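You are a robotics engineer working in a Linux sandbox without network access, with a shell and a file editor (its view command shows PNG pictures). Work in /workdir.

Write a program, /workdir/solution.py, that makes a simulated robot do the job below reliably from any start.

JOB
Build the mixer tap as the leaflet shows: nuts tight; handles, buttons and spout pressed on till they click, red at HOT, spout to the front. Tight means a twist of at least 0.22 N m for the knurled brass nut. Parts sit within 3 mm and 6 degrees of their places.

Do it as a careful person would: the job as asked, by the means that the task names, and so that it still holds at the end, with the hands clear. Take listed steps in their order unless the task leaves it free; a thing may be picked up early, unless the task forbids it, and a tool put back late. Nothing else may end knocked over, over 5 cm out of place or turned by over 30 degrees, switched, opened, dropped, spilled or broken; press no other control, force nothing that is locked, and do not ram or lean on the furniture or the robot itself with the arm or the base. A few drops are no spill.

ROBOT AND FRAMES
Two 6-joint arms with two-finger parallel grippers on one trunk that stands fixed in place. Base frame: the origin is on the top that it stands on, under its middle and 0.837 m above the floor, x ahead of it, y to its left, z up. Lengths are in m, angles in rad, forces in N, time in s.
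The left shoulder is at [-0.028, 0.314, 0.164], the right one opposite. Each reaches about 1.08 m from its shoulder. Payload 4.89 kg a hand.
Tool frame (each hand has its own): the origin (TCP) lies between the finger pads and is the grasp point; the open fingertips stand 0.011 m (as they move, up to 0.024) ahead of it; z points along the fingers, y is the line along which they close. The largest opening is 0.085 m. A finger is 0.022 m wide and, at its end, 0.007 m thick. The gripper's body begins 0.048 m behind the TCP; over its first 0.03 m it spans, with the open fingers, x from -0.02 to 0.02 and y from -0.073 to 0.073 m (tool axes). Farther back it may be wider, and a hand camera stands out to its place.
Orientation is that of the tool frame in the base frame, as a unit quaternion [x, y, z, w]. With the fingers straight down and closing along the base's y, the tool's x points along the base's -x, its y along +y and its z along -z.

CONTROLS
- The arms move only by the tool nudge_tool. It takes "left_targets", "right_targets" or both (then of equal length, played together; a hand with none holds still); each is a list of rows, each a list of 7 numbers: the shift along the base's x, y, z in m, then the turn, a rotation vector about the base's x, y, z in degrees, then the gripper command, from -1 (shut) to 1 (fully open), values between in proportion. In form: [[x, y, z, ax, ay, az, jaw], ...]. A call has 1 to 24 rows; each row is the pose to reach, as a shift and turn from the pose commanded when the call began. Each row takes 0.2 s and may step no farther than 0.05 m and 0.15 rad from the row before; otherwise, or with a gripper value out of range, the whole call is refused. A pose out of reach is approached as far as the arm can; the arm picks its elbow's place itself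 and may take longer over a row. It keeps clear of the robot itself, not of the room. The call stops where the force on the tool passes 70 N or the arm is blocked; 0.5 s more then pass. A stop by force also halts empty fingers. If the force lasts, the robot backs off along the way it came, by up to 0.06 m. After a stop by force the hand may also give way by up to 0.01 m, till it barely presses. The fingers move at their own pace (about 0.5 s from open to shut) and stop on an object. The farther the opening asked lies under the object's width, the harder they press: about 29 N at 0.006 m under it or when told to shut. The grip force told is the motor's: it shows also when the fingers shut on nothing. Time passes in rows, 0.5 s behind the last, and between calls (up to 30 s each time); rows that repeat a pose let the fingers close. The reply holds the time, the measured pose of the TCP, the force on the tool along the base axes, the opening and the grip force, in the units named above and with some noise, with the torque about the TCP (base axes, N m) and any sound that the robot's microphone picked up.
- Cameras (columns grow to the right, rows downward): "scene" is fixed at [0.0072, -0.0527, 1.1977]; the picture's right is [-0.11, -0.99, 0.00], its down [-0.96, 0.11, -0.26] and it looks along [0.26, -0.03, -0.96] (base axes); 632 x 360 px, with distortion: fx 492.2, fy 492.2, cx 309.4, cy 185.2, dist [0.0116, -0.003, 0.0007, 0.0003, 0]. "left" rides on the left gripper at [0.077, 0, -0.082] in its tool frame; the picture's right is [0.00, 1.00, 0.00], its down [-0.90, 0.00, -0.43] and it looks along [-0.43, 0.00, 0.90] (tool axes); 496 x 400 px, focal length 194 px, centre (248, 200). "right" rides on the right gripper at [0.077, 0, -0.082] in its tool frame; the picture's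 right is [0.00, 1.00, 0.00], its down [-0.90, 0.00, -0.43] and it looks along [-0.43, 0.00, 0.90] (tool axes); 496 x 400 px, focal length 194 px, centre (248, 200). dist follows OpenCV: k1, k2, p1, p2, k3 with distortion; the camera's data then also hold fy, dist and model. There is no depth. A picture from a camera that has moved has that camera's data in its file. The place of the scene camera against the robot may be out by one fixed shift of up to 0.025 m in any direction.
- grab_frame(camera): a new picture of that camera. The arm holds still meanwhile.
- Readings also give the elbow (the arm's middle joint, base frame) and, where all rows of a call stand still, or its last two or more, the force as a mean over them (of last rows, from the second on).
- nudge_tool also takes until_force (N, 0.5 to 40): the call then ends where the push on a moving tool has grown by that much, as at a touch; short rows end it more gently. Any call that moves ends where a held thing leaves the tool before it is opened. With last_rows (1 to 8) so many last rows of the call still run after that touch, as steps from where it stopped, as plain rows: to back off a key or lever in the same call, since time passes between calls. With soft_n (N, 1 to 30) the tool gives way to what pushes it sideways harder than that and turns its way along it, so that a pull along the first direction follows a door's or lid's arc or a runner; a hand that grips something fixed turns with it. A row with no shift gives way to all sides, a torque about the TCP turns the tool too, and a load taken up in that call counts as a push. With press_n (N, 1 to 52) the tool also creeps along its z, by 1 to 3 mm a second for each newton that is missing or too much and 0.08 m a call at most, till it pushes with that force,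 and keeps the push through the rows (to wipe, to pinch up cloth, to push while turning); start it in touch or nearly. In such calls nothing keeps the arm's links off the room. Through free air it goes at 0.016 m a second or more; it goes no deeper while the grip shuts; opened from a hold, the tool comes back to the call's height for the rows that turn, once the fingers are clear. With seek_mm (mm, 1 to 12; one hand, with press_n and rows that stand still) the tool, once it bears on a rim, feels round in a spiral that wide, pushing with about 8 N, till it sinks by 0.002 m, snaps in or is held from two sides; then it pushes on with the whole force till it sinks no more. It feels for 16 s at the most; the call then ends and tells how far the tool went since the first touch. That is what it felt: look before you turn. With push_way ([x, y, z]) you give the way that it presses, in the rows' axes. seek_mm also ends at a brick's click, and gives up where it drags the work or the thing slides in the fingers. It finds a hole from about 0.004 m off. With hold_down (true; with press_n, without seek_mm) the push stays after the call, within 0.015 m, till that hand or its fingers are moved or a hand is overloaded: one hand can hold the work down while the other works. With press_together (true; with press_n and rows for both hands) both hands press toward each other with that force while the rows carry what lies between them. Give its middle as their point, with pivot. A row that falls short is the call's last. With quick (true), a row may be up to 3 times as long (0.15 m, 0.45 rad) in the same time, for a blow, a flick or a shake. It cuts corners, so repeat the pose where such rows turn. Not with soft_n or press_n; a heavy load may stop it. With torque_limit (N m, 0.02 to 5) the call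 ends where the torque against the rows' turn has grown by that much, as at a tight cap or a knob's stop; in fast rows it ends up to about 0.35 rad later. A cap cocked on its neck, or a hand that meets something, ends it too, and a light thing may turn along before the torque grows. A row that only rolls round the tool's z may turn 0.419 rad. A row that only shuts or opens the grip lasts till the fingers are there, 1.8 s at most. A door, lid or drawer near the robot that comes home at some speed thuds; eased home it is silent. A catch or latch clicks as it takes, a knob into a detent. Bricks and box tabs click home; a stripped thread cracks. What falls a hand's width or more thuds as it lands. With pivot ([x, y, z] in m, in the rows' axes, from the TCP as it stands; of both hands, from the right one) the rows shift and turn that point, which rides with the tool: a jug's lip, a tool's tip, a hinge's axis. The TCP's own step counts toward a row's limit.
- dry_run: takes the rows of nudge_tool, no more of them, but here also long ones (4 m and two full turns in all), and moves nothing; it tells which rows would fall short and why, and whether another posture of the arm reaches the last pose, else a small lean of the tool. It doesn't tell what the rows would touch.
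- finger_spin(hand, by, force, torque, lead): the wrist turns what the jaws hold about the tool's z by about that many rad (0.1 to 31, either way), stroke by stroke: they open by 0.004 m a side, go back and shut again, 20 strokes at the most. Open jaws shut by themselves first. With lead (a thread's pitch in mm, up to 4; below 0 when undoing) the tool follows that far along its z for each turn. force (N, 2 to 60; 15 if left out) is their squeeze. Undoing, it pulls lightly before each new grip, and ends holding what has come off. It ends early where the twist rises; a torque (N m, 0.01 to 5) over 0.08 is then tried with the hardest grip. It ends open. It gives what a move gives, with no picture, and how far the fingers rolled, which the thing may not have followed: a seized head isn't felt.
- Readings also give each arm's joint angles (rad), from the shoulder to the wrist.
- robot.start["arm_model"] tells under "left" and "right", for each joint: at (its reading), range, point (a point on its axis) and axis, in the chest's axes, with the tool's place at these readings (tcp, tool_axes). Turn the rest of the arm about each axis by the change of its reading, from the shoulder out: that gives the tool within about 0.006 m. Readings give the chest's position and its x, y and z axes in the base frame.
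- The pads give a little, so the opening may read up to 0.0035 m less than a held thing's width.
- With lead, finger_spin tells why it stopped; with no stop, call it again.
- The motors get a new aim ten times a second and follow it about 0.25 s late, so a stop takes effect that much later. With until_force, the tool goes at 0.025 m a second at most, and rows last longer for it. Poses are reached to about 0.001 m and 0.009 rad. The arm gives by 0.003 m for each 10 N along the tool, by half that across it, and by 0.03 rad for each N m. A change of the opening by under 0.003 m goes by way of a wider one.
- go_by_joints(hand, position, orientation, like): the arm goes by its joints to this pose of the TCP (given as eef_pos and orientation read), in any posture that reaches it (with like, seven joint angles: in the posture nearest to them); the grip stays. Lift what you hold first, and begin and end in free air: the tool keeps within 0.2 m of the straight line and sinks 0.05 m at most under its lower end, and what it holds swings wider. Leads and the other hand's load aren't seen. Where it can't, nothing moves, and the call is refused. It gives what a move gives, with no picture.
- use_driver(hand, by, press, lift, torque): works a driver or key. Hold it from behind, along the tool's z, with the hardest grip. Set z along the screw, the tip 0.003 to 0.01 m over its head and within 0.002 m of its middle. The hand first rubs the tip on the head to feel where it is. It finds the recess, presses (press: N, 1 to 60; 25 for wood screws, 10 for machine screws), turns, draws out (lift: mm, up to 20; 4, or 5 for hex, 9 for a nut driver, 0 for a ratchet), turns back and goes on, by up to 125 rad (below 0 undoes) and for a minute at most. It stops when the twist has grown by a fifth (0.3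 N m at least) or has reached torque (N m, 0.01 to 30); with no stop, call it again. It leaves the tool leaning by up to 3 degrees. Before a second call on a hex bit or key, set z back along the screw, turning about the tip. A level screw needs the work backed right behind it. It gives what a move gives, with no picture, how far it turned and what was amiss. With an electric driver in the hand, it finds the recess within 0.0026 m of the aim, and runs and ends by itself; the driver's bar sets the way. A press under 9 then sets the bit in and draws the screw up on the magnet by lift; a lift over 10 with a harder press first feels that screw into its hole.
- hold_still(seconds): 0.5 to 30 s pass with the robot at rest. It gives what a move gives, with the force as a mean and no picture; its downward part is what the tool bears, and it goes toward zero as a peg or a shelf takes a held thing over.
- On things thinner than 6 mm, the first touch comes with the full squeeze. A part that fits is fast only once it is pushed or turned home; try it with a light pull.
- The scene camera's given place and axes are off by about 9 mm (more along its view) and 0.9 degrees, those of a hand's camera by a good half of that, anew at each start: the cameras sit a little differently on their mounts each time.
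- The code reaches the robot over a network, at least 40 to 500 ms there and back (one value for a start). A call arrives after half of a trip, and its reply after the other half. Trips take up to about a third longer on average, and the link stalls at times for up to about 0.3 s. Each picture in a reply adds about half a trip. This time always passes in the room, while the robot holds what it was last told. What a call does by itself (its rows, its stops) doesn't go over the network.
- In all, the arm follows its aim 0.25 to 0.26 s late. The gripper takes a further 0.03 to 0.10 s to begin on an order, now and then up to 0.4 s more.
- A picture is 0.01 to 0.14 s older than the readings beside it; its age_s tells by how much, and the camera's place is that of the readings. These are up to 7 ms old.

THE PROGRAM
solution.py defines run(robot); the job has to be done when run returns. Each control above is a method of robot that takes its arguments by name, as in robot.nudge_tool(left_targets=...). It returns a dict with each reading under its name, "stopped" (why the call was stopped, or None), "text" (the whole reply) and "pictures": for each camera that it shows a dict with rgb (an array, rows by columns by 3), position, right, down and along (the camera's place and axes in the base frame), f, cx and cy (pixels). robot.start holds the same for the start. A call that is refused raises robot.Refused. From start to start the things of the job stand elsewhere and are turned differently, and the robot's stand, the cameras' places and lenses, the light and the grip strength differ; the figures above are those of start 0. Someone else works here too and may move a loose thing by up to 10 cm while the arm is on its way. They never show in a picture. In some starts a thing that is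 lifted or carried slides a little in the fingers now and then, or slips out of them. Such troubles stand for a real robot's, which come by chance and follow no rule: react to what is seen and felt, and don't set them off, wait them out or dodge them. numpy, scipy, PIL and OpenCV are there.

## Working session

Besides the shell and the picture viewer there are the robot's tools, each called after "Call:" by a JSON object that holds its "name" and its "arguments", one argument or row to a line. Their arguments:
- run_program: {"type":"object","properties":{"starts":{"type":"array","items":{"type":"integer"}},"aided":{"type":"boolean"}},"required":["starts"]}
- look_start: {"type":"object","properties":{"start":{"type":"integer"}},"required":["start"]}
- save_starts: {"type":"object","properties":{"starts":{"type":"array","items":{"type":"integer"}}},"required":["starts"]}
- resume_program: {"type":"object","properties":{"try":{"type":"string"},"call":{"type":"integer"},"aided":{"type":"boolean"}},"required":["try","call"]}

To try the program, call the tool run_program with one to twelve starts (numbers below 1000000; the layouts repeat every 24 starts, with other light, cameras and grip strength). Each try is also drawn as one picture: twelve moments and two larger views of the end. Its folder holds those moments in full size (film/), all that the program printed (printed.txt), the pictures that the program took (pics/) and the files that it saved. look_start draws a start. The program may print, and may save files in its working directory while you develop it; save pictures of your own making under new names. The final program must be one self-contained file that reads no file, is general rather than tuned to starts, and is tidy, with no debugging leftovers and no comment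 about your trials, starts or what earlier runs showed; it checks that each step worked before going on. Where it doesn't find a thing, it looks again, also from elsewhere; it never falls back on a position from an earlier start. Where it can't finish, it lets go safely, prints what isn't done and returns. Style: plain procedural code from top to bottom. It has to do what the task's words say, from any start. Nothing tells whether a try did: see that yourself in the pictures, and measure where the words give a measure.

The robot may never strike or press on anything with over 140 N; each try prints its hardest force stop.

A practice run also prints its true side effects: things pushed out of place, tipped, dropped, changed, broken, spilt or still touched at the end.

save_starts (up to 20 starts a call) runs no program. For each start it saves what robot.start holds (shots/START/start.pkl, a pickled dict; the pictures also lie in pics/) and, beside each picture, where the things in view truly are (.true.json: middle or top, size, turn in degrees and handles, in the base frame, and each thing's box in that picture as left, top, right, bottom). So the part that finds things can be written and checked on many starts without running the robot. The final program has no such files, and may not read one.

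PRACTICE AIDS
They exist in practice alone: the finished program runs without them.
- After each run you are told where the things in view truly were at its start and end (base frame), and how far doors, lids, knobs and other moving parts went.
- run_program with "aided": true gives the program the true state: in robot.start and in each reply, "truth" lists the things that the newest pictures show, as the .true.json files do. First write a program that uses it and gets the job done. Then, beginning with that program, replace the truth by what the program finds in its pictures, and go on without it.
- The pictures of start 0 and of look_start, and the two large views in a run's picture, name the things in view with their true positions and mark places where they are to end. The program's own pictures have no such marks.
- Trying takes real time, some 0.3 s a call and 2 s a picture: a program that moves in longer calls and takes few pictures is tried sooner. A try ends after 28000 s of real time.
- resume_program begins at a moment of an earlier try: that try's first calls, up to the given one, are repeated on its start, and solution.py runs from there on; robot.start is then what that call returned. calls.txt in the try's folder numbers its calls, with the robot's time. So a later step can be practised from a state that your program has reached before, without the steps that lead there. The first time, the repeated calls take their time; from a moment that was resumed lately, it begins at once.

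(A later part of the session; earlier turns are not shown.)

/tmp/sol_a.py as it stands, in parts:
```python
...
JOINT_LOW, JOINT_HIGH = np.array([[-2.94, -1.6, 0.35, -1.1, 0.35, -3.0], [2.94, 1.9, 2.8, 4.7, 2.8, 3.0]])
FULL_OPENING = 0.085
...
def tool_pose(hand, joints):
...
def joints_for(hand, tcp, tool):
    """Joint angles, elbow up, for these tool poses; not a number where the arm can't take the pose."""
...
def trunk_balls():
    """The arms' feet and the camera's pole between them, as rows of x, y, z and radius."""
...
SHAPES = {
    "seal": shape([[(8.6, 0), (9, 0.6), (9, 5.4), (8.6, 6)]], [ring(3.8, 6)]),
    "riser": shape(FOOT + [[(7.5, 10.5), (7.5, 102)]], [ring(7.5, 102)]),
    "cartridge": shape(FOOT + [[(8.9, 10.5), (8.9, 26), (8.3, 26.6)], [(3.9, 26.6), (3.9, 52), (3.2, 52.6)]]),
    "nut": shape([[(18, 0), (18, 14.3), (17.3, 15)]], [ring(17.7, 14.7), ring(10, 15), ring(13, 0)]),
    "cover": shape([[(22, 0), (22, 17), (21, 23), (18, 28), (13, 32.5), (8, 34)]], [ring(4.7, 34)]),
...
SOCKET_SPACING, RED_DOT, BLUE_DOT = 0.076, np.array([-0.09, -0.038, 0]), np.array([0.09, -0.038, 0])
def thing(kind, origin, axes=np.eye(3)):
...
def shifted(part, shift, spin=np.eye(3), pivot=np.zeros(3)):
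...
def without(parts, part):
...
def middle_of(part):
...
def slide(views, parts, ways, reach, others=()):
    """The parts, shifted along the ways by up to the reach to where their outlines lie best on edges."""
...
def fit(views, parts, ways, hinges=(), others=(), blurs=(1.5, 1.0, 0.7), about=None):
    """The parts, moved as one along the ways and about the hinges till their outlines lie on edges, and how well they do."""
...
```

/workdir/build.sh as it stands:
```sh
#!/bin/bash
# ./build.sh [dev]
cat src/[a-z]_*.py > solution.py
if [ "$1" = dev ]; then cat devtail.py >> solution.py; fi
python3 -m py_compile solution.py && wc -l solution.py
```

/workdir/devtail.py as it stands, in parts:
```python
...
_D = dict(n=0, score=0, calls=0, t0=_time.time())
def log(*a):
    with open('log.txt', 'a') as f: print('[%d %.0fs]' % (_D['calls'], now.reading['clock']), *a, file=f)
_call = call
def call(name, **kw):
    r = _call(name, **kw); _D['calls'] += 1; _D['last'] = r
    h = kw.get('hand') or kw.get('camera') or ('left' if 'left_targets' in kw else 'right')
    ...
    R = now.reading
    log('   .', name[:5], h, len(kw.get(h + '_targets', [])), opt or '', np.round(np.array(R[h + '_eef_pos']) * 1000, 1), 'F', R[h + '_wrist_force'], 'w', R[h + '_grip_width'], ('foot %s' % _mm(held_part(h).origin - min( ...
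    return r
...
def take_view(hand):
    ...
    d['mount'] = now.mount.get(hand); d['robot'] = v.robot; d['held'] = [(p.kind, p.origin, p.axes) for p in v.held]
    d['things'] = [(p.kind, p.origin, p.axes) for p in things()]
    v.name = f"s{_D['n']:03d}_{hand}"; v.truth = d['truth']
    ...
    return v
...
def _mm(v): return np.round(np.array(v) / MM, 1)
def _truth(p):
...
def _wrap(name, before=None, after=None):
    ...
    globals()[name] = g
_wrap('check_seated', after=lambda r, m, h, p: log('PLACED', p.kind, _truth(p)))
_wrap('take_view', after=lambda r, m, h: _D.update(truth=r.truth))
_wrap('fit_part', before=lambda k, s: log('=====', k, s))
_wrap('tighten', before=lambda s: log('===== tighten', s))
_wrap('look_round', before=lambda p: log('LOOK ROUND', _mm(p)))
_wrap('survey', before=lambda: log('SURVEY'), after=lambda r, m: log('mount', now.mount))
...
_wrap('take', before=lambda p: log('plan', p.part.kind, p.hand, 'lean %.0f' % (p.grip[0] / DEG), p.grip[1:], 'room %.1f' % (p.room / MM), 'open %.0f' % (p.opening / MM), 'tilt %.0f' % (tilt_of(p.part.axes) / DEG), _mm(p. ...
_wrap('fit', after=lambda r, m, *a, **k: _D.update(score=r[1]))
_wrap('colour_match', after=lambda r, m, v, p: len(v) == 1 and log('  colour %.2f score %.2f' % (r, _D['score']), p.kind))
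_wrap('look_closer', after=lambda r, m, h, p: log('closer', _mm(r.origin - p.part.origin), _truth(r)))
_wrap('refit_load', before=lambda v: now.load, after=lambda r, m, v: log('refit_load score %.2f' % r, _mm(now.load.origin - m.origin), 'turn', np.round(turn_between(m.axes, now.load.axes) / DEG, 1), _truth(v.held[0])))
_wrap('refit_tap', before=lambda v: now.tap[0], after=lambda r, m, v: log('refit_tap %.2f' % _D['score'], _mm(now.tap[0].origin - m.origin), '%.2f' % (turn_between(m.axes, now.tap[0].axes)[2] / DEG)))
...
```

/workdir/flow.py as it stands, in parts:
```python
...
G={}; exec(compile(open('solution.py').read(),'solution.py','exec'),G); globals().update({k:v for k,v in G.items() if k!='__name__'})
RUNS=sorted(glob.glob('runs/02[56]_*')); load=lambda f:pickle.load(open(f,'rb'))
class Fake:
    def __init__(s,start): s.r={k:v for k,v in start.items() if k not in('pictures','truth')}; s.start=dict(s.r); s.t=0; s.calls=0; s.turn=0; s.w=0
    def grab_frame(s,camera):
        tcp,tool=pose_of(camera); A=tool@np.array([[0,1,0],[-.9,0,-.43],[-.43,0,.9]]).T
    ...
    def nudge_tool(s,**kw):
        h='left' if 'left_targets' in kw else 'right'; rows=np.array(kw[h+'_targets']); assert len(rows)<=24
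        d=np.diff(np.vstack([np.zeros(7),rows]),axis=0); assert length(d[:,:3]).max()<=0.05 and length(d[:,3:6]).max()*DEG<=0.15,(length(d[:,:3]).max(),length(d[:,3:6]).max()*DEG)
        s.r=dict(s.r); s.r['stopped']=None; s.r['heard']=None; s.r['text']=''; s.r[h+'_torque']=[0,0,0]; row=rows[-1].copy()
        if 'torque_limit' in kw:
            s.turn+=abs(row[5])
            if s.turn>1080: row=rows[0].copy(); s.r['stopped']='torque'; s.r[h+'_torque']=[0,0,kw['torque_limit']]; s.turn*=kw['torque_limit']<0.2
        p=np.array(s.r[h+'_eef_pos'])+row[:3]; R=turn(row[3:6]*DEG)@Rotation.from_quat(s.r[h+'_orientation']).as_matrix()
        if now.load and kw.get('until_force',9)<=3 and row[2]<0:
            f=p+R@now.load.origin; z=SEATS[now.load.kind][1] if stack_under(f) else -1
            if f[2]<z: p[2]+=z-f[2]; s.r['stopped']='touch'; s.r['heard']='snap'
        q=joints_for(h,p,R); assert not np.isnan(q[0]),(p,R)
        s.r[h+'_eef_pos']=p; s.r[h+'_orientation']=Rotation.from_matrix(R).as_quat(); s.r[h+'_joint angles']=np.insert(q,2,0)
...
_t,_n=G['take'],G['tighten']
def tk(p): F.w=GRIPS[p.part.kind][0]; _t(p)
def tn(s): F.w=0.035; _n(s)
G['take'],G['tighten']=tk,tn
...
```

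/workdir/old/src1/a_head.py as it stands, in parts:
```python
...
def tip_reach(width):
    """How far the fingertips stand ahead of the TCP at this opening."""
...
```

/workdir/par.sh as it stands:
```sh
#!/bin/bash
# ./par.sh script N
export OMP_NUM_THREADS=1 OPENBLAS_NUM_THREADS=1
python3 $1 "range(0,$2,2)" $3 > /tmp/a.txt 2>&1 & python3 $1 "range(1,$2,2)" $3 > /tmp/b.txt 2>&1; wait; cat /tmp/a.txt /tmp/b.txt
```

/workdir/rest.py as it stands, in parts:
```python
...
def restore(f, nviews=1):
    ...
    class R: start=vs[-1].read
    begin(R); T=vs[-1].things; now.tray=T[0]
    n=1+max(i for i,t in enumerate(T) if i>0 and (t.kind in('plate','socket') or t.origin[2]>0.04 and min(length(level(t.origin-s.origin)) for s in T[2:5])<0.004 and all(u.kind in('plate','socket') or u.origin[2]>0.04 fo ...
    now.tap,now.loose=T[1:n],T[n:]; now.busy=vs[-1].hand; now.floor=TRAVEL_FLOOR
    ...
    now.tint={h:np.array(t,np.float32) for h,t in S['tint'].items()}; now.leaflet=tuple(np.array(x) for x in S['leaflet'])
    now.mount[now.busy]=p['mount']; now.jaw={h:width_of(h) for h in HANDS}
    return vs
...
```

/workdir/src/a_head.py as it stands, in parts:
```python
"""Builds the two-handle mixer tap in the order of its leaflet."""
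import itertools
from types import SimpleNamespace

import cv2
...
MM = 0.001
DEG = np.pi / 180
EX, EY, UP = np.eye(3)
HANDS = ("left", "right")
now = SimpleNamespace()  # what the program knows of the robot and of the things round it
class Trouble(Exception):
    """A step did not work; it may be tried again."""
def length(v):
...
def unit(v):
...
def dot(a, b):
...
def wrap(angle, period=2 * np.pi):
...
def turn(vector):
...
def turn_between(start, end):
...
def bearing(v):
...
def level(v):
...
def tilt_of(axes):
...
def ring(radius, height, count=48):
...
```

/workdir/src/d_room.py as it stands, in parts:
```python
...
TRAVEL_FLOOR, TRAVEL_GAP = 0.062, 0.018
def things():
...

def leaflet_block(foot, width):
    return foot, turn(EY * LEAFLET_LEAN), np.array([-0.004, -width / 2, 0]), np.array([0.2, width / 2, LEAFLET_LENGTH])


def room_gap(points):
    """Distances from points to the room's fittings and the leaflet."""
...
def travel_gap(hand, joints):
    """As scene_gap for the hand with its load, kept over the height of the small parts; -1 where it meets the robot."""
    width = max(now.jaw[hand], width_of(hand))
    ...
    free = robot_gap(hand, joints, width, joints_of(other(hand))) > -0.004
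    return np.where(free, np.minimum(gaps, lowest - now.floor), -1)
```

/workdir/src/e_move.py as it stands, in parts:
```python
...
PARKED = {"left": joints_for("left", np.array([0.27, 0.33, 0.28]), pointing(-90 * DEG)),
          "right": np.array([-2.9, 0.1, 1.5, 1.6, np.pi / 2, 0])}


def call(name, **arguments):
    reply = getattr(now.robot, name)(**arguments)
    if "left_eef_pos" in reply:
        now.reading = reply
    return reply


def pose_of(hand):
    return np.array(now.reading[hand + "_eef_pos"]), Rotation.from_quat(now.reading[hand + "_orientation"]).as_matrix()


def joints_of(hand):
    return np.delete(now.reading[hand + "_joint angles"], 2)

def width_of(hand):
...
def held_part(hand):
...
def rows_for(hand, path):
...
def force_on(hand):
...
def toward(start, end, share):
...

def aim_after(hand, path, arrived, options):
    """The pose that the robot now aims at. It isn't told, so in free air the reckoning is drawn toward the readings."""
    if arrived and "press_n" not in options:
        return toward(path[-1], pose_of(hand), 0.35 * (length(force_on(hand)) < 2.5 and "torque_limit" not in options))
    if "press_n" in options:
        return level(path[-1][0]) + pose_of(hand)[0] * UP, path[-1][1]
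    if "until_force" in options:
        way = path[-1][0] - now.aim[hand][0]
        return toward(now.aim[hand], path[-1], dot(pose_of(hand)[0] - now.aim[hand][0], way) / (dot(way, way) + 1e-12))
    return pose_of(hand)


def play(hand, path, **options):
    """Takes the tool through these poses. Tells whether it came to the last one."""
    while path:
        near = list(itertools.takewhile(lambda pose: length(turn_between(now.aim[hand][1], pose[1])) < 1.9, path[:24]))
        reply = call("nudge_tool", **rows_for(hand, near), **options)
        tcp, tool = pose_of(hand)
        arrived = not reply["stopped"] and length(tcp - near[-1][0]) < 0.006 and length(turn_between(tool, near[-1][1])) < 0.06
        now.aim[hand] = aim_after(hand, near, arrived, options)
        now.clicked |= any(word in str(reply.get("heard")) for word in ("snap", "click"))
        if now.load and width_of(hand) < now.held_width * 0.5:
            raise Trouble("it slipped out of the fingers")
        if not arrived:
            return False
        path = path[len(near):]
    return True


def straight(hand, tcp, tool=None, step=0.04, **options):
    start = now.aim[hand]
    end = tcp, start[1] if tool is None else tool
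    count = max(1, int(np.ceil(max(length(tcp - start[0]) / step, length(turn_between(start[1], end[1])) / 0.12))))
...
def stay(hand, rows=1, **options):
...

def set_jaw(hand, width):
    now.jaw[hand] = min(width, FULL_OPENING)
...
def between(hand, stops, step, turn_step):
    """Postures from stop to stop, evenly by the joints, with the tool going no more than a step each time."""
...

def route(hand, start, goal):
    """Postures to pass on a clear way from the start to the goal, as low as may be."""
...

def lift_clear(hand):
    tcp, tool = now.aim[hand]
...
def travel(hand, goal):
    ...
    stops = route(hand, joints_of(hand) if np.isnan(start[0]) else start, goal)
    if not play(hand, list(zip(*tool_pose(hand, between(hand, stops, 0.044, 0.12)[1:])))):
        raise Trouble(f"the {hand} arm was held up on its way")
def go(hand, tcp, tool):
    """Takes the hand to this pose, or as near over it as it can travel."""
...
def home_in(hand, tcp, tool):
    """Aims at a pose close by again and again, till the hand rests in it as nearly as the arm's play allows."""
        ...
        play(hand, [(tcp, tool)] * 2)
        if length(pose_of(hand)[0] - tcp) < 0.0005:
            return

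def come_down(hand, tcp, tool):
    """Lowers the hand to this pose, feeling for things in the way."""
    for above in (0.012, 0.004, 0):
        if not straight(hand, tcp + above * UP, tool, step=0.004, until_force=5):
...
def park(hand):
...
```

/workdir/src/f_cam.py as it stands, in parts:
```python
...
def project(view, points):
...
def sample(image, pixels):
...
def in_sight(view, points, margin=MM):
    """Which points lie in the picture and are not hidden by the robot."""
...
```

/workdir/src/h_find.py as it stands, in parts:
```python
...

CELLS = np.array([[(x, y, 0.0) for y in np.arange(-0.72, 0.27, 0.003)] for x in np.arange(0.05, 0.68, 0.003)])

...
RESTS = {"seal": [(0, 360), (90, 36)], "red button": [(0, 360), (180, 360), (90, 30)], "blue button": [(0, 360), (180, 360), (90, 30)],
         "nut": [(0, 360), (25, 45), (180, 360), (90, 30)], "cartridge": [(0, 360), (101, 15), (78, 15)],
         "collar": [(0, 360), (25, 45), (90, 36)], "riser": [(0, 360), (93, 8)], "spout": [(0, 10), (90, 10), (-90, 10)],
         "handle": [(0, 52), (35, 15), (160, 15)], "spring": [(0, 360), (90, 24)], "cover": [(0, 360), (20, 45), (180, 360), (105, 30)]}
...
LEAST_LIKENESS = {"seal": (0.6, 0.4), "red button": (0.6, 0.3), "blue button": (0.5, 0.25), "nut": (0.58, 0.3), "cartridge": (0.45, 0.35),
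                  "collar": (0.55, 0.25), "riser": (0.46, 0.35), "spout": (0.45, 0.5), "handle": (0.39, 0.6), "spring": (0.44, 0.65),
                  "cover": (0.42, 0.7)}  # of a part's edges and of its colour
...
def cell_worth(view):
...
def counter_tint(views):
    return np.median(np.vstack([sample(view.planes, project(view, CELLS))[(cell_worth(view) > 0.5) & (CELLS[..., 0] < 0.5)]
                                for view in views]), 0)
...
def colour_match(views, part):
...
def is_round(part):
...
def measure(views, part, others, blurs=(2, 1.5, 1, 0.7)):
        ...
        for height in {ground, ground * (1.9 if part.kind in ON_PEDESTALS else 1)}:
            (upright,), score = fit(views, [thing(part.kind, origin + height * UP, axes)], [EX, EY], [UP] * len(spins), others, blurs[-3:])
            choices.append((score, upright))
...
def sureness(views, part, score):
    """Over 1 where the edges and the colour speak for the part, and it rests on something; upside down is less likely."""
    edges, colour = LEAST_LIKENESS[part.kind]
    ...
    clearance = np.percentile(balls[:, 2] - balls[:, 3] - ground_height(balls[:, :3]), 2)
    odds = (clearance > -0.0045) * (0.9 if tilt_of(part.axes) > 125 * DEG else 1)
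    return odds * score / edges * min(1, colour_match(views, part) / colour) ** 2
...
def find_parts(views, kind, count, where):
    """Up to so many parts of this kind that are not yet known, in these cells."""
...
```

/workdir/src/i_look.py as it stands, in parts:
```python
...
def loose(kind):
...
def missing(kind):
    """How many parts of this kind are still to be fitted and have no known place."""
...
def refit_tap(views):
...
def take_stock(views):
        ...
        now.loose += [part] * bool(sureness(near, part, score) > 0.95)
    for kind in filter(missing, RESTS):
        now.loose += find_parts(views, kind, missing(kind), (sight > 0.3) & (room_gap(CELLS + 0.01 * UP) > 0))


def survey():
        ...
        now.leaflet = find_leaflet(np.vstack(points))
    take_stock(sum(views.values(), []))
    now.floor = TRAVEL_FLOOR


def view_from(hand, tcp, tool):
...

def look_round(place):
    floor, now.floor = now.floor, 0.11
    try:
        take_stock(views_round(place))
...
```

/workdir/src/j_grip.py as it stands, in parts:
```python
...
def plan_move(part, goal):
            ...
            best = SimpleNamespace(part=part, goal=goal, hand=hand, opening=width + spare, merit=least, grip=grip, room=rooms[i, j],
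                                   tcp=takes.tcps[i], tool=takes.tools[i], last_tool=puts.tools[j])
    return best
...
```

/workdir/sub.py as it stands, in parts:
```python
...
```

```bash
cd /workdir && cp -r src old/src_034 && cat > /tmp/ed1.py <<'EOF'
import sys; sys.path.insert(0,'/workdir')
from sub import *
sub('src/a_head.py','import itertools\n','import itertools\nimport re\n')
# ---- room
sub('src/d_room.py','''def leaflet_block(''','''def travel_floor():
    """The height that a travelling hand keeps over: that of the small parts, or of a taller one whose place is not known."""
    return max([TRAVEL_FLOOR] + [SHAPES[kind].height + 0.015 for kind in RESTS if missing(kind)])


def leaflet_block(''')
sub('src/d_room.py','lowest - now.floor','lowest - travel_floor()')
sub('src/d_room.py','kept over the height of the small parts; -1','kept over the travel floor; -1')
# ---- moving
f='src/e_move.py'
sub(f,'''np.pi / 2, 0])}
''','''np.pi / 2, 0])}
GIVE = 0.0003  # how far the arm yields to a newton along the tool
DOWN = [0, 0, -1]
''')
cut(f,'def call(','def pose_of','''def call(name, **arguments):
    try:
        reply = getattr(now.robot, name)(**arguments)
    except now.robot.Refused as refusal:
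        raise Trouble(f"the robot refused a move: {refusal}")
    if "left_eef_pos" in reply:
        now.reading = reply
    for sound in re.findall("snap|click|pop", str(reply.get("heard"))):
        now.clicked = sound != "pop"
    return reply


''')
cut(f,'def aim_after(','def straight(','''def aim_after(hand, path, arrived, options):
    """The pose that the robot now aims at. It isn't told, so in free air the reckoning is drawn toward the readings."""
    (tcp, tool), force = pose_of(hand), force_on(hand)
    if "press_n" in options:
        return level(path[-1][0]) + (tcp - GIVE * force) * UP, path[-1][1]
    if arrived:
        share = 0.35 if length(tcp - path[-1][0]) < 0.0018 else 0.7
        return toward(path[-1], (tcp, tool), share * (length(force) < 2.5 and "torque_limit" not in options))
    if "until_force" in options:
        way = path[-1][0] - now.aim[hand][0]
        return toward(now.aim[hand], path[-1], dot(tcp - now.aim[hand][0], way) / (dot(way, way) + 1e-12))
    return tcp, tool


def play(hand, path, **options):
    """Takes the tool through these poses. Tells whether it came to the last one."""
    while path:
        near = list(itertools.takewhile(lambda pose: length(turn_between(now.aim[hand][1], pose[1])) < 2.15, path[:24]))
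        reply = call("nudge_tool", **rows_for(hand, near), **options)
        tcp, tool = pose_of(hand)
        arrived = not reply["stopped"] and length(tcp - near[-1][0]) < 0.006 and length(turn_between(tool, near[-1][1])) < 0.06
        now.aim[hand] = aim_after(hand, near, arrived, options)
        if now.load and (width_of(hand) < 0.004 or "left the tool" in str(reply["stopped"])):
            now.load, now.lost_at = None, level(tcp)
            raise Trouble("a part slipped out of the fingers")
        if not arrived:
            return False
        path = path[len(near):]
    return True


''')
sub(f,'''def set_jaw(''','''def press(hand, push):
    stay(hand, 6, press_n=float(push), push_way=DOWN)


def ease_off(hand):
    """Raises the aim till the hand bears on nothing."""
    straight(hand, now.aim[hand][0] + GIVE * force_on(hand) * UP)


def set_jaw(''')
cut(f,'def route(','def lift_clear','''def at_height(hand, joints, height, or_higher=True):
    tcp, tool = tool_pose(hand, joints)
    moved = joints_for(hand, level(tcp) + max(height, tcp[2] * or_higher) * UP, tool)
    return joints if np.isnan(moved[0]) else moved


def route(hand, start, goal):
    """Postures to pass on a clear way from the start to the goal, as low as may be; with a load it rises late."""
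    needed = min(TRAVEL_GAP, *travel_gap(hand, np.array([start, goal]))) - 0.003
    heights, chance = [tool_pose(hand, joints)[0][2] for joints in (start, goal)], np.random.default_rng(0)
    tries = [(min(heights) + 0.025 * k, late, 0) for k in range(10) for late in ((0.7, 0.35, 0) if now.load else (0,))]
    tries += [(chance.uniform(min(heights), 0.34), 0, chance.normal(0, [0.2, 0.15, 0.2, 0.2, 0.1, 0.6])) for _ in range(110)]
    for height, late, aside in tries:
        low = at_height(hand, start + (goal - start) * late, heights[0], False)
        ends = [at_height(hand, joints, height) for joints in (low, goal)]
        middle = at_height(hand, np.clip((ends[0] + ends[1]) / 2 + aside, JOINT_LOW + 0.01, JOINT_HIGH - 0.01), height)
        stops = [start, low, ends[0], middle, ends[1], goal]
        if all(travel_gap(hand, between(hand, stops, step, step * 9)).min() >= needed for step in (0.05, 0.013)):
            return stops
    raise Trouble(f"there is no clear way for the {hand} arm")


''')
sub(f,'between(hand, stops, 0.044, 0.12)','between(hand, stops, 0.03 if now.load else 0.044, 0.12)')
sub(f,'''        if length(pose_of(hand)[0] - tcp) < 0.0005:
''','''        if length((pose_of(hand)[0] - tcp) * [1, 1, 0.4]) < 0.0005:
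''')
sub(f,'for above in (0.012, 0.004, 0):','for above in (0.009, 0):')
# ---- finding
f='src/h_find.py'
sub(f,'for x in np.arange(0.05, 0.68, 0.003)]','for x in np.arange(-0.07, 0.68, 0.003)]')
sub(f,'(cell_worth(view) > 0.5) & (CELLS[..., 0] < 0.5)]','(cell_worth(view) > 0.5) & (abs(CELLS[..., 0] - 0.28) < 0.22)]')
sub(f,'''    odds = (clearance > -0.0045) * (0.9''','''    dots = now.tap[0].origin + np.array([RED_DOT, BLUE_DOT]) @ now.tap[0].axes.T
    odds = (clearance > -0.0045) * (length(level(dots - middle_of(part))).min() > 0.008) * (0.9''')
sub(f,'and it rests on something; upside down is less likely.','it is not sunk in and not a dot on the plate; upside down is less likely.')
f='src/i_look.py'
sub(f,'''    for kind in filter(missing, RESTS):
        now.loose += find_parts(views, kind, missing(kind), (sight > 0.3) & (room_gap(CELLS + 0.01 * UP) > 0))
''','''    open_top = (room_gap(CELLS + 0.01 * UP) > 0) & (length(CELLS[..., None, :] - trunk_balls()[[0, 4, 8], :3]).min(-1) > 0.08)
    for kind in filter(missing, RESTS):
        now.loose += find_parts(views, kind, missing(kind), (sight > 0.3) & open_top)
''')
sub(f,'''    take_stock(sum(views.values(), []))
    now.floor = TRAVEL_FLOOR
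''','''    take_stock(sum(views.values(), []))
''')
cut(f,'def look_round(',None,'''def look_round(place):
    take_stock(views_round(place))
''')
EOF
python3 /tmp/ed1.py && cat > src/k_steps.py <<'EOF'


# ---------------------------------------------------------------- taking and setting down

def look_closer(hand, plan):
    """The part as the hand sees it from over its place."""
    view, others = view_from(hand, plan.tcp, plan.tool), without(things(), plan.part)
    hinges = [] if is_round(plan.part) and tilt_of(plan.part.axes) < 0.1 else [UP]
    (part,), score = fit([view], slide([view], [plan.part], [EX, EY], 0.004, others), [EX, EY], hinges, others)
    now.loose = without(now.loose, plan.part)
    if score < 0.85 * LEAST_LIKENESS[part.kind][0] or colour_match([view], part) < 0.15 * LEAST_LIKENESS[part.kind][1]:
        now.lost_at = middle_of(part)
        raise Trouble(f"the {part.kind} is not where it was")
    now.loose.append(part)
    return part


def take(plan):
    hand, width = plan.hand, GRIPS[plan.part.kind][0]
    now.jaw[hand] = plan.opening
    part = look_closer(hand, plan)
    spin = part.axes @ plan.part.axes.T
    plan.tcp, plan.tool = part.origin + spin @ (plan.tcp - plan.part.origin), spin @ plan.tool
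    now.plan, now.lost_at = plan, middle_of(part)
    straight(hand, level(plan.tcp) + now.aim[hand][0] * UP, plan.tool)
    come_down(hand, plan.tcp, plan.tool)
    set_jaw(hand, 0)
    if not -0.0045 < width_of(hand) - width < 0.0035:
        let_go(hand, plan.opening)
        raise Trouble(f"the fingers did not get the {part.kind}")
    tcp, tool = pose_of(hand)
    load = shifted(part, -tool.T @ tcp, tool.T)
    load = shifted(load, np.zeros(3), turn(turn_between(load.axes, plan.tool.T @ part.axes) * [1, 0, 1]), tip_reach(width) * UP)
    now.loose, now.load, now.lost_at = without(now.loose, part), shifted(load, -load.origin * EY), None
    straight(hand, now.aim[hand][0] + 0.02 * UP, step=0.005)


def let_go(hand, opening):
    now.load = None
    set_jaw(hand, opening)
    lift_clear(hand)


def tool_for(goal, tool):
    """The tool's axes, near to these, in which it holds its load as the goal stands."""
    tool = turn(np.cross(tool @ now.load.axes[:, 2], goal.axes[:, 2])) @ tool
    if not is_round(goal):
        x = goal.axes.T @ tool @ now.load.axes[:, 0]
        tool = turn(-goal.axes[:, 2] * wrap(bearing(x), np.pi / 2)) @ tool
    return tool


def refit_load(view):
    """Follows the held part where it has slid down or swung in the fingers."""
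    (held,), view.held = view.held, []
    hinges = [view.tool[:, 1], held.axes[:, 2]] * (held.kind == "spout")
    (part,), score = fit([view], slide([view], [held], [UP], 0.003), [UP], hinges, about=view.tcp + view.tool[:, 2] * 0.015)
    view.held = [part if hinges or held.origin[2] - part.origin[2] > 0.0022 else held]
    now.load = shifted(view.held[0], -view.tool.T @ view.tcp, view.tool.T)
    return score


def set_down(hand, tcp, tool):
    """Lowers the load toward this pose till it touches, and lets go."""
    go(hand, tcp, tool)
    if straight(hand, tcp + 0.012 * UP, step=0.004, until_force=3):
        home_in(hand, tcp + 0.012 * UP, tool)
        straight(hand, tcp - 0.008 * UP, step=0.0012, until_force=2.5)
    part = held_part(hand)
    now.loose.append(part)
    now.lost_at = middle_of(part)
    let_go(hand, GRIPS[part.kind][0] + 0.014)


def look_for_lost():
    """Looks round the place where a part has moved or gone."""
    place, now.lost_at = now.lost_at, None
    if place is not None:
        look_round(place)


# ---------------------------------------------------------------- the job

HOT, MIDDLE, COLD = 1, 2, 3
STATION_NAMES = {HOT: "at HOT", MIDDLE: "in the middle", COLD: "at COLD"}
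STEPS = [("seal", HOT), ("seal", MIDDLE), ("seal", COLD), ("cartridge", HOT), ("cartridge", COLD), ("riser", MIDDLE),
         ("nut", HOT), ("nut", COLD), ("nut", MIDDLE), ("cover", HOT), ("cover", COLD), ("handle", HOT), ("handle", COLD),
         ("red button", HOT), ("blue button", COLD), ("spring", MIDDLE), ("collar", MIDDLE), ("spout", MIDDLE)]
# For each kind, heights of its foot (mm): under which it has passed all rims, where the fingers let go, where it ends; and the push (N).
SEATS = {kind: np.array(measures) * [MM, MM, MM, 1] for kind, measures in {
    "seal": (58.7, 55.5, 42, 0), "cartridge": (52, 48, 48, 14), "riser": (52, 48, 48, 14), "nut": (56, 53, 48.5, 5),
    "cover": (50, 46, 46, 5), "handle": (88, 82, 82, 10), "red button": (109, 105, 105, 10), "blue button": (109, 105, 105, 10),
    "spring": (67.7, 63.5, 63.5, 0), "collar": (127.7, 123.5, 123.5, 0), "spout": (144, 134, 134, 12)}.items()}
# The least likeness of a fitted part's edges and of its colour.
SEATED_LIKENESS = {"cartridge": (0.52, 0.3), "riser": (0.5, 0.1), "nut": (0.58, 0.45), "cover": (0.35, 0.25), "handle": (0.27, 0.2),
                   "red button": (0.5, 0.15), "blue button": (0.5, 0.15), "spring": (0.36, 0.1), "collar": (0.42, 0.1), "spout": (0.33, 0.2)}
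CLICKING = ("handle", "red button", "blue button", "spout")
ASIDES = np.vstack([ring(0.0011, 0, 7)[np.arange(7) * 3 % 7], ring(0.0023, 0, 11)[np.arange(11) * 4 % 11]])
THREAD_PITCH, TIGHT, AMPLY_TIGHT = 0.0015, 0.22, 0.29


def seat_of(kind, station, stage=1):
    axes = now.tap[0].axes @ turn(UP * -np.pi / 2 * (kind == "spout"))
    return thing(kind, level(now.tap[station].origin) + SEATS[kind][stage] * UP, axes)


def fitted(kind, station):
    return next((part for part in stack_under(now.tap[station].origin) if part.kind == kind), None)


def fetch(kind, station):
    """Takes up a part of this kind in a grip that it can be fitted from, setting it down elsewhere first if need be."""
    for _ in range(4):
        if not loose(kind):
            survey()
        direct = [part for part in loose(kind) if tilt_of(part.axes) < 4 * DEG or kind == "spout"]
        plan = max(filter(None, (plan_move(part, seat_of(kind, station)) for part in direct)), key=lambda plan: plan.merit, default=None)
        if plan:
            return take(plan)
        plan = next(filter(None, map(plan_relay, loose(kind))), None)
        if not plan:
            break
        take(plan)
        tool = tool_for(plan.goal, plan.last_tool)
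        set_down(plan.hand, plan.goal.origin - tool @ now.load.origin, tool)
        look_for_lost()
    now.loose = [part for part in now.loose if part.kind != kind]
    raise Trouble(f"no {kind} can be got hold of")


def sight_tap(view):
    if not refit_tap([view]):
        now.lost_at = now.tap[0].origin
        raise Trouble("the tap is not where it was")


def guide_at(view, station):
    """The part at a station whose axis the next one has to follow, as this view shows it."""
    guide = fitted("riser", station) or fitted("cartridge", station) or now.tap[station]
    others = without(now.tap, guide)
    if guide.kind == "riser":
        (seen,), score = fit([view], [guide], [], [EX, EY], others, (3, 1.5, 1, 0.7), guide.origin)
    elif fitted("nut", station):
        return now.tap[station]
    else:
        (seen,), score = fit([view], [guide], [EX, EY], [], others)
    return seen if score > 0.35 else guide


def sight_station(hand, tool, station):
    """Looks past the load at its station, and gives the part there that is to guide it."""
    place = now.tap[station].origin
    foot = level(place) + (top_over(place) + 0.02) * UP - 0.03 * unit(level(tool[:, 0]))
    view = view_from(hand, foot - tool @ now.load.origin, tool)
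    refit_load(view)
    sight_tap(view)
    return guide_at(view, station)


def lower_onto(hand, tool, guide, station):
    """Lowers the load along its guide till it has passed all rims. Where it bears on one, it is lifted and tried a little to the side."""
    kind, socket = now.load.kind, level(now.tap[station].origin)
    passed, seated, _, push = SEATS[kind]

    def tcp_at(height):
        along = guide.origin + guide.axes[:, 2] * (height - guide.origin[2])
        return ((along + socket + height * UP) / 2 if kind == "nut" and height < 0.075 else along) - tool @ now.load.origin

    go(hand, tcp_at(top_over(socket)), tool)
    come_down(hand, tcp_at(top_over(socket) + 0.003), tool)
    lowest, centre, aside, asides = 1.0, np.zeros(3), np.zeros(3), list(ASIDES)
    for _ in range(24):
        if straight(hand, tcp_at(seated - 0.005) + centre + aside, tool, step=0.0012, until_force=3.5) and kind not in CLICKING:
            raise Trouble(f"the {kind} met no seat")
        if push and not now.clicked:
            press(hand, push)
        height, force = held_part(hand).origin[2], force_on(hand)
        if height < passed or now.clicked:
            return
        if height < lowest - 0.002:
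            lowest, centre, aside, asides = height, centre + aside, np.zeros(3), list(ASIDES)
        if force[2] < 2 and length(level(force)) > 1.8:
            centre += 0.0006 * unit(level(force))
        elif force[2] > push / 2 or not push:
            if not asides:
                break
            aside = asides.pop(0)
            lifted = level(now.aim[hand][0]) + tcp_at(height + 0.003) * UP
            play(hand, [(lifted, tool)] + [(tcp_at(height + 0.003) + centre + aside, tool)] * 2)
    raise Trouble(f"the {kind} does not go down to its seat")


def is_fast(hand):
    """Whether the part in the fingers stays put under a light pull."""
    rest = now.aim[hand][0]
    fast = not straight(hand, rest + 0.0035 * UP, step=0.0004, until_force=2.5)
    straight(hand, rest)
    return fast


def press_home(hand, opening):
    """Presses the load on till it clicks or holds, and stays on when the fingers open."""
    for push in (6, 14, 22, 22):
        press(hand, push)
        ease_off(hand)
        if push == 6 and now.clicked:
            now.clicked = is_fast(hand) and now.clicked
        if now.clicked or push > 20 and is_fast(hand):
            now.clicked = True
            set_jaw(hand, opening)
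            if now.clicked:
                return
            set_jaw(hand, 0)
            if is_fast(hand):
                return
    raise Trouble(f"the {now.load.kind} does not click on")


def fit_part(kind, station):
    if not now.load:
        fetch(kind, station)
    hand, opening = now.busy, GRIPS[kind][0] + RELEASE
    guide = sight_station(hand, now.plan.last_tool, station)
    seat, now.clicked = seat_of(kind, station, 1 if kind == "nut" else 2), False
    lower_onto(hand, tool_for(seat, now.plan.last_tool), guide, station)
    if kind in CLICKING:
        press_home(hand, opening)
    else:
        ease_off(hand)
    now.tap.append(seat)
    let_go(hand, opening)


def seal_shows(views, seal):
    """Whether a seal's colour shows in the part of its socket's bore that the views see."""
    points, reds = level(seal.origin) + ring(0.0065, 0.048, 24), []
    for view in views:
        at_rim = points + (view.place - points) * 0.008 / (view.place[2] - 0.048)
        shown = in_sight(view, points) & (length(level(at_rim - seal.origin)) < 0.0097)
        reds += list((sample(view.planes, project(view, points)[None])[0] - now.tint[view.hand])[shown, 1])
    return len(reds) > 3 and np.median(reds) > 0.6


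def shows_seated(views, kind, station):
    refit_tap(views)
    part = fitted(kind, station)
    if kind == "seal":
        return seal_shows(views, part)
    others, (edges, colour) = without(now.tap, part), SEATED_LIKENESS[kind]
    (seen,), score = fit(views, slide(views, [part], [UP], 0.003, others), [UP], [], others)
    return score > edges and abs(seen.origin[2] - part.origin[2]) < 0.0028 and colour_match(views, seen) > colour


def check_seated(kind, station, views):
    """Looks whether a fitted part is in its place; if it does not show there and turns up elsewhere, it counts as loose again."""
    if shows_seated(views, kind, station):
        return
    views = views_round(now.tap[station].origin + top_over(now.tap[station].origin) * UP)
    if not views or shows_seated(views, kind, station):
        return
    known, now.tap = len(loose(kind)) + missing(kind), without(now.tap, fitted(kind, station))
    take_stock(views)
    if len(loose(kind)) > known:
        raise Trouble(f"the {kind} has not stayed in its place")
    now.tap.append(seat_of(kind, station, 2))


def twist_on(hand, axis):
    """The torque about the upright through this point with which the fingers turn clockwise."""
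    return now.reading[hand + "_torque"][2] + np.cross(pose_of(hand)[0] - axis, force_on(hand))[2]


def tighten(station):
    """Runs the nut down stroke by stroke, then twists it a little at a time till it bears the twist asked for."""
    hand, tcps, tools = plan_turning(fitted("nut", station))
    width, sweep, sink = GRIPS["nut"][0], (len(tcps) - 1) * 10 * DEG, THREAD_PITCH / (2 * np.pi)
    now.jaw[hand] = width + RELEASE
    sight_tap(view_from(hand, fitted("nut", station).origin + tcps[0], tools[0]))
    nut = fitted("nut", station)
    foot, turned, twists = nut.origin.copy(), 0.0, []
    come_down(hand, foot + tcps[0], tools[0])

    def arc(start, end, step, sink=0.0):
        angles = np.linspace(start, end, int(np.ceil(abs(end - start) / step)) + 1)
        return [(foot + turn(-UP * angle) @ tcps[0] - UP * sink * (angle - start), turn(-UP * angle) @ tools[0]) for angle in angles[1:]]

    def stroke(snug):
        """Grips, turns, lets go and turns back. Gives the angle turned and the most twist that the nut bore at rest."""
        now.jaw[hand], most = 0.0, 0.0
        if snug:
            stay(hand, 2)
            for pose in arc(0, min(sweep, 44 * DEG), 4 * DEG):
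                if most < AMPLY_TIGHT:
                    play(hand, [pose] * 3)
                    most = max(most, twist_on(hand, foot))
        else:
            play(hand, [now.aim[hand]] + arc(0, sweep, 8 * DEG, sink), torque_limit=0.15)
        angle, force, held = -turn_between(tools[0], pose_of(hand)[1])[2], level(force_on(hand)), width_of(hand)
        foot[:] += force * 0.0001 * (length(force) > 4) - UP * sink * angle * (foot[2] > SEATS["nut"][2])
        nut.origin[2], now.jaw[hand] = foot[2], width + RELEASE
        play(hand, [now.aim[hand]] + arc(angle, 0, 14 * DEG) + [(foot + tcps[0], tools[0])], quick=True)
        if abs(held - width) > 0.004:
            raise Trouble("the fingers did not get the nut")
        return angle, most

    snug = False
    while max(twists, default=0) < (AMPLY_TIGHT if len(twists) < 4 else TIGHT + 0.02):
        if turned > 12 * np.pi or len(twists) > 7:
            raise Trouble("the nut does not get tight")
        angle, twist = stroke(snug)
        turned, twists = turned + max(angle, 0.3), twists + [twist] * (twist > 0.12)
        snug = twist > 0.12 if snug else angle < sweep - 6 * DEG
    nut.origin[2] = SEATS["nut"][2]
    lift_clear(hand)
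EOF
cat > src/z_run.py <<'EOF'


def begin(robot):
    now.robot, now.reading, now.busy = robot, robot.start, None
    now.load, now.plan, now.lost_at, now.clicked = None, None, None, False
    now.aim = {hand: pose_of(hand) for hand in HANDS}
    now.jaw = {hand: FULL_OPENING for hand in HANDS}
    now.mount = {hand: np.zeros(6) for hand in HANDS}
    now.tray, now.tap, now.loose, now.tint = None, [], [], {}
    now.leaflet = leaflet_block(np.array([0.49, -0.2, 0]), 0.7)


def free_hand(keep_load):
    """Takes the hand up out of the work; a load that is not to be kept goes back to where it was taken."""
    hand = now.busy
    if not now.load and now.jaw[hand] == 0:
        set_jaw(hand, max(width_of(hand) + RELEASE, 0.03))
    lift_clear(hand)
    if now.load and not (keep_load and abs(width_of(hand) - GRIPS[now.load.kind][0]) < 0.0045 and now.plan.goal.origin[2] > 0.04):
        set_down(hand, now.plan.tcp, now.plan.tool)


def persist(step, *arguments):
    """Tries a step till it works, freeing the hand and looking about before each new try."""
    for attempt in range(8):
        try:
            if attempt:
                free_hand(attempt % 3)
                look_for_lost()
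            return step(*arguments)
        except Trouble as trouble:
            last = trouble
    raise last


def do_step(kind, station):
    if not fitted(kind, station):
        fit_part(kind, station)
    check_seated(kind, station, [take_view(now.busy)])
    if kind == "nut":
        tighten(station)
        check_seated(kind, station, [take_view(now.busy)])


def clear_hands():
    free_hand(False)
    park(now.busy)


def run(robot):
    begin(robot)
    to_do = list(STEPS)
    try:
        persist(survey)
        while to_do:
            persist(do_step, *to_do[0])
            to_do.pop(0)
        print("The tap is built.")
    except Trouble as trouble:
        print(f"Stopped, as {trouble}. Not done:", ", ".join(f"{kind} {STATION_NAMES[station]}" for kind, station in to_do))
    try:
        persist(clear_hands)
    except Trouble as trouble:
        print(f"The hands are not clear, as {trouble}.")
EOF
python3 - <<'EOF'
import sys; sys.path.insert(0,'/workdir')
from sub import *
f='/workdir/devtail.py'
sub(f,"    r = _call(name, **kw); _D['calls'] += 1;","    if now.reading['clock'] > _LIMIT: raise SystemError('time is up')\n    r = _call(name, **kw); _D['calls'] += 1;")
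sub(f,"_call = call\n","_call = call; _LIMIT = 1900\n_T = Trouble\nclass Trouble(Exception):\n    def __init__(s, *a): Exception.__init__(s, *a); log('TROUBLE', *a)\n")
sub(f,"'T %.2f' % R[h + '_torque'][2] if 'torque_limit' in kw else ''","'T %.2f' % R[h + '_torque'][2] if _D.get('tight') else ''")
sub(f,"    d['things'] =","    d['tint'] = dict(now.tint); d['leaflet'] = now.leaflet; d['ntap'] = len(now.tap); d['mounts'] = dict(now.mount)\n    d['things'] =")
cut(f,"_wrap('check_seated'","_wrap('take_view'","""_wrap('check_seated', after=lambda r, m, k, s, v: log('PLACED', k, _truth(fitted(k, s))))
_wrap('shows_seated', after=lambda r, m, v, k, s: log('shows_seated', r, k, len(v), 'score %.2f' % _D['score'], 'dz %.1f' % ((_D['fit'][0].origin[2] - fitted(k, s).origin[2]) / MM), 'col %.2f' % _D.get('col', 0)))
_wrap('is_fast', before=lambda h: now.clicked, after=lambda r, m, h: log('is_fast', r, 'clicked', m, now.clicked))
_wrap('press_home', before=lambda h, o: log('press_home'))
_wrap('twist_on', after=lambda r, m, h, a: log('   twist %.2f' % r))
_wrap('set_down', before=lambda h, t, o: log('SET DOWN', now.load.kind, _mm(t)))
""")
sub(f,"_wrap('tighten', before=lambda s: log('===== tighten', s))","_wrap('tighten', before=lambda s: (_D.update(tight=1), log('===== tighten', s)), after=lambda r, m, s: _D.update(tight=0))")
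sub(f,"_D.update(score=r[1]))","_D.update(score=r[1], fit=r[0]))")
sub(f,"after=lambda r, m, v, p: len(v) == 1 and log(","after=lambda r, m, v, p: _D.update(col=r) or len(v) == 1 and log(")
sub(f,"_truth(r)))\n_wrap('lower_onto'","_truth(r), 'sealshows %s' % seal_shows([v], now.tap[s]) if r.kind == 'socket' and not fitted('nut', s) else ''))\n_wrap('lower_onto'")
EOF
./build.sh dev; grep -n "now.floor\|held_width" src/*.py devtail.py flow.py rest.py
```

```text
1754 solution.py
flow.py:37:        G['look_over']('right'); G['look_over']('left'); now.leaflet=X[-1]; P=[thing(*x) for x in X[:-1]]; now.tray,now.tap,now.loose=P[0],P[1:5],P[5:]; now.floor=TRAVEL_FLOOR
rest.py:9:    now.tap,now.loose=T[1:n],T[n:]; now.busy=vs[-1].hand; now.floor=TRAVEL_FLOOR
```

```bash
cd /workdir && python3 - <<'EOF'
import sys; sys.path.insert(0,'/workdir')
from sub import *
f='src/k_steps.py'
sub(f,'''    known, now.tap = len(loose(kind)) + missing(kind), without(now.tap, fitted(kind, station))
    take_stock(views)
    if len(loose(kind)) > known:
        raise Trouble(f"the {kind} has not stayed in its place")
    now.tap.append(seat_of(kind, station, 2))
''','''    part = fitted(kind, station)
    now.tap = without(now.tap, part)
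    take_stock(views)
    if missing(kind):
        survey()
    if not missing(kind):
        raise Trouble(f"the {kind} has not stayed in its place")
    print(f"The {kind} {STATION_NAMES[station]} was felt to seat, but does not show well.")
    now.tap.append(seat_of(kind, station, part.origin[2]))
''')
sub(f,'''def seat_of(kind, station, stage=1):''','''def seat_of(kind, station, height):''')
sub(f,'''+ SEATS[kind][stage] * UP, axes)''','''+ height * UP, axes)''')
sub(f,'''        plan = max(filter(None, (plan_move(part, seat_of(kind, station)) for part in direct)), key=lambda plan: plan.merit, default=None)
''','''        seat = seat_of(kind, station, SEATS[kind][1])
        plan = max(filter(None, (plan_move(part, seat) for part in direct)), key=lambda plan: plan.merit, default=None)
''')
sub(f,'seat_of(kind, station, 1 if kind == "nut" else 2), False','seat_of(kind, station, SEATS[kind][1 if kind == "nut" else 2]), False')
sub(f,'arc(0, sweep, 8 * DEG, sink)','arc(0, sweep, 7.6 * DEG, sink)')
cut(f,'def look_for_lost','# -----','''def look_for_lost():
    """Looks round the place where something has moved or gone; if the tap or the tray does not show there, over the whole top."""
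    place, now.lost_at = now.lost_at, None
    if place is not None:
        try:
            take_stock(views_round(place))
        except Trouble:
            survey()


''')
cut('src/i_look.py','\n\ndef look_round(',None,'')
f='src/z_run.py'
sub(f,'robot, robot.start, None','robot, robot.start, "left"')
sub(f,'now.plan.goal.origin[2] > 0.04','now.plan.to_seat')
sub('src/j_grip.py','last_tool=puts.tools[j])','last_tool=puts.tools[j], to_seat=bool(stack_under(goal.origin)))')
sub('devtail.py',"_wrap('look_round', before=lambda p:","_wrap('views_round', before=lambda p:")
f='flow.py'
sub(f,"; now.floor=TRAVEL_FLOOR","")
sub(f,"class Fake:\n","class Fake:\n    Refused=KeyboardInterrupt\n")
sub(f,"s.r[h+'_torque']=[0,0,0]; row","s.r[h+'_torque']=[0,0,0.3*(s.turn>1080)]; row")
sub(f,"; s.turn*=kw['torque_limit']<0.2","")
sub(f,"kw.get('until_force',9)<=3 and","kw.get('until_force',9)<=3.5 and")
sub(f,"        q=joints_for(h,p,R)","        if kw.get('until_force')==2.5 and row[2]>0: s.r['stopped']='touch'\n        q=joints_for(h,p,R)")
sub(f,"length(d[:,3:6]).max()*DEG<=0.15,","length(d[:,3:6]).max()*DEG<=(0.45 if 'quick' in kw else 0.15),")
sub(f,"def tn(s): F.w=0.035; _n(s)","def tn(s): F.w=0.035; F.turn=0; _n(s)\nG['shows_seated']=lambda *a:True; G['seal_shows']=lambda *a:True")
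sub('rest.py',"; now.floor=TRAVEL_FLOOR","")
sub('rest.py',"    n=1+max(","    n=1+p['ntap'] if 'ntap' in p else 1+max(")
sub('rest.py',"now.mount[now.busy]=p['mount'];","now.mount[now.busy]=p['mount']; now.mount.update(p.get('mounts',{}));")
EOF
./build.sh dev && ./par.sh flow.py 6
```

```text
1758 solution.py
CRASH
0 0 sim 375 calls 210 cpu 19 7 [] 
    tighten(station)
    ~~~~~~~^^^^^^^^^
  File "/workdir/flow.py", line 33, in tn
    def tn(s): F.w=0.035; F.turn=0; _n(s)
                                    ~~^^^
  File "solution.py", line 1729, in g
    r = f(*a, **k)
  File "solution.py", line 1615, in tighten
    turned, twists = turned + max(angle, 0.3), twists + [twist] * (twist > 0.12)
                                                        ~~~~~~~~^~~~~~~~~~~~~~~~
TypeError: can't multiply sequence by non-int of type 'numpy.bool'


CRASH
2 1 sim 361 calls 208 cpu 12 7 []        ~~~~~~~~^~~~~~~~~~~~~~~~
TypeError: can't multiply sequence by non-int of type 'numpy.bool'


CRASH
4 5 sim 472 calls 260 cpu 26 7 []        ~~~~~~~~^~~~~~~~~~~~~~~~
TypeError: can't multiply sequence by non-int of type 'numpy.bool'


CRASH
1 7 sim 361 calls 208 cpu 15 7 [] 
    tighten(station)
    ~~~~~~~^^^^^^^^^
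  File "/workdir/flow.py", line 33, in tn
    def tn(s): F.w=0.035; F.turn=0; _n(s)
                                    ~~^^^
  File "solution.py", line 1729, in g
    r = f(*a, **k)
  File "solution.py", line 1615, in tighten
    turned, twists = turned + max(angle, 0.3), twists + [twist] * (twist > 0.12)
                                                        ~~~~~~~~^~~~~~~~~~~~~~~~
TypeError: can't multiply sequence by non-int of type 'numpy.bool'


CRASH
3 2 sim 374 calls 209 cpu 19 7 []        ~~~~~~~~^~~~~~~~~~~~~~~~
TypeError: can't multiply sequence by non-int of type 'numpy.bool'


CRASH
5 6 sim 365 calls 208 cpu 15 7 []        ~~~~~~~~^~~~~~~~~~~~~~~~
TypeError: can't multiply sequence by non-int of type 'numpy.bool'
```

```bash
cd /workdir && python3 - <<'EOF'
from sub import *
sub('src/k_steps.py','twists + [twist] * (twist > 0.12)','twists + [twist] * bool(twist > 0.12)')
EOF
./build.sh dev && ./par.sh flow.py 6
```

```text
1758 solution.py
The tap is built.
0 0 sim 1041 calls 543 cpu 41 18 [] 
The tap is built.
2 1 sim 1082 calls 560 cpu 52 18 [] 
The tap is built.
4 5 sim 1119 calls 590 cpu 50 18 [] 
The tap is built.
1 7 sim 1018 calls 540 cpu 48 18 [] 
The tap is built.
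3 2 sim 1012 calls 530 cpu 51 18 [] 
The tap is built.
5 6 sim 1091 calls 567 cpu 39 18 [] 
```

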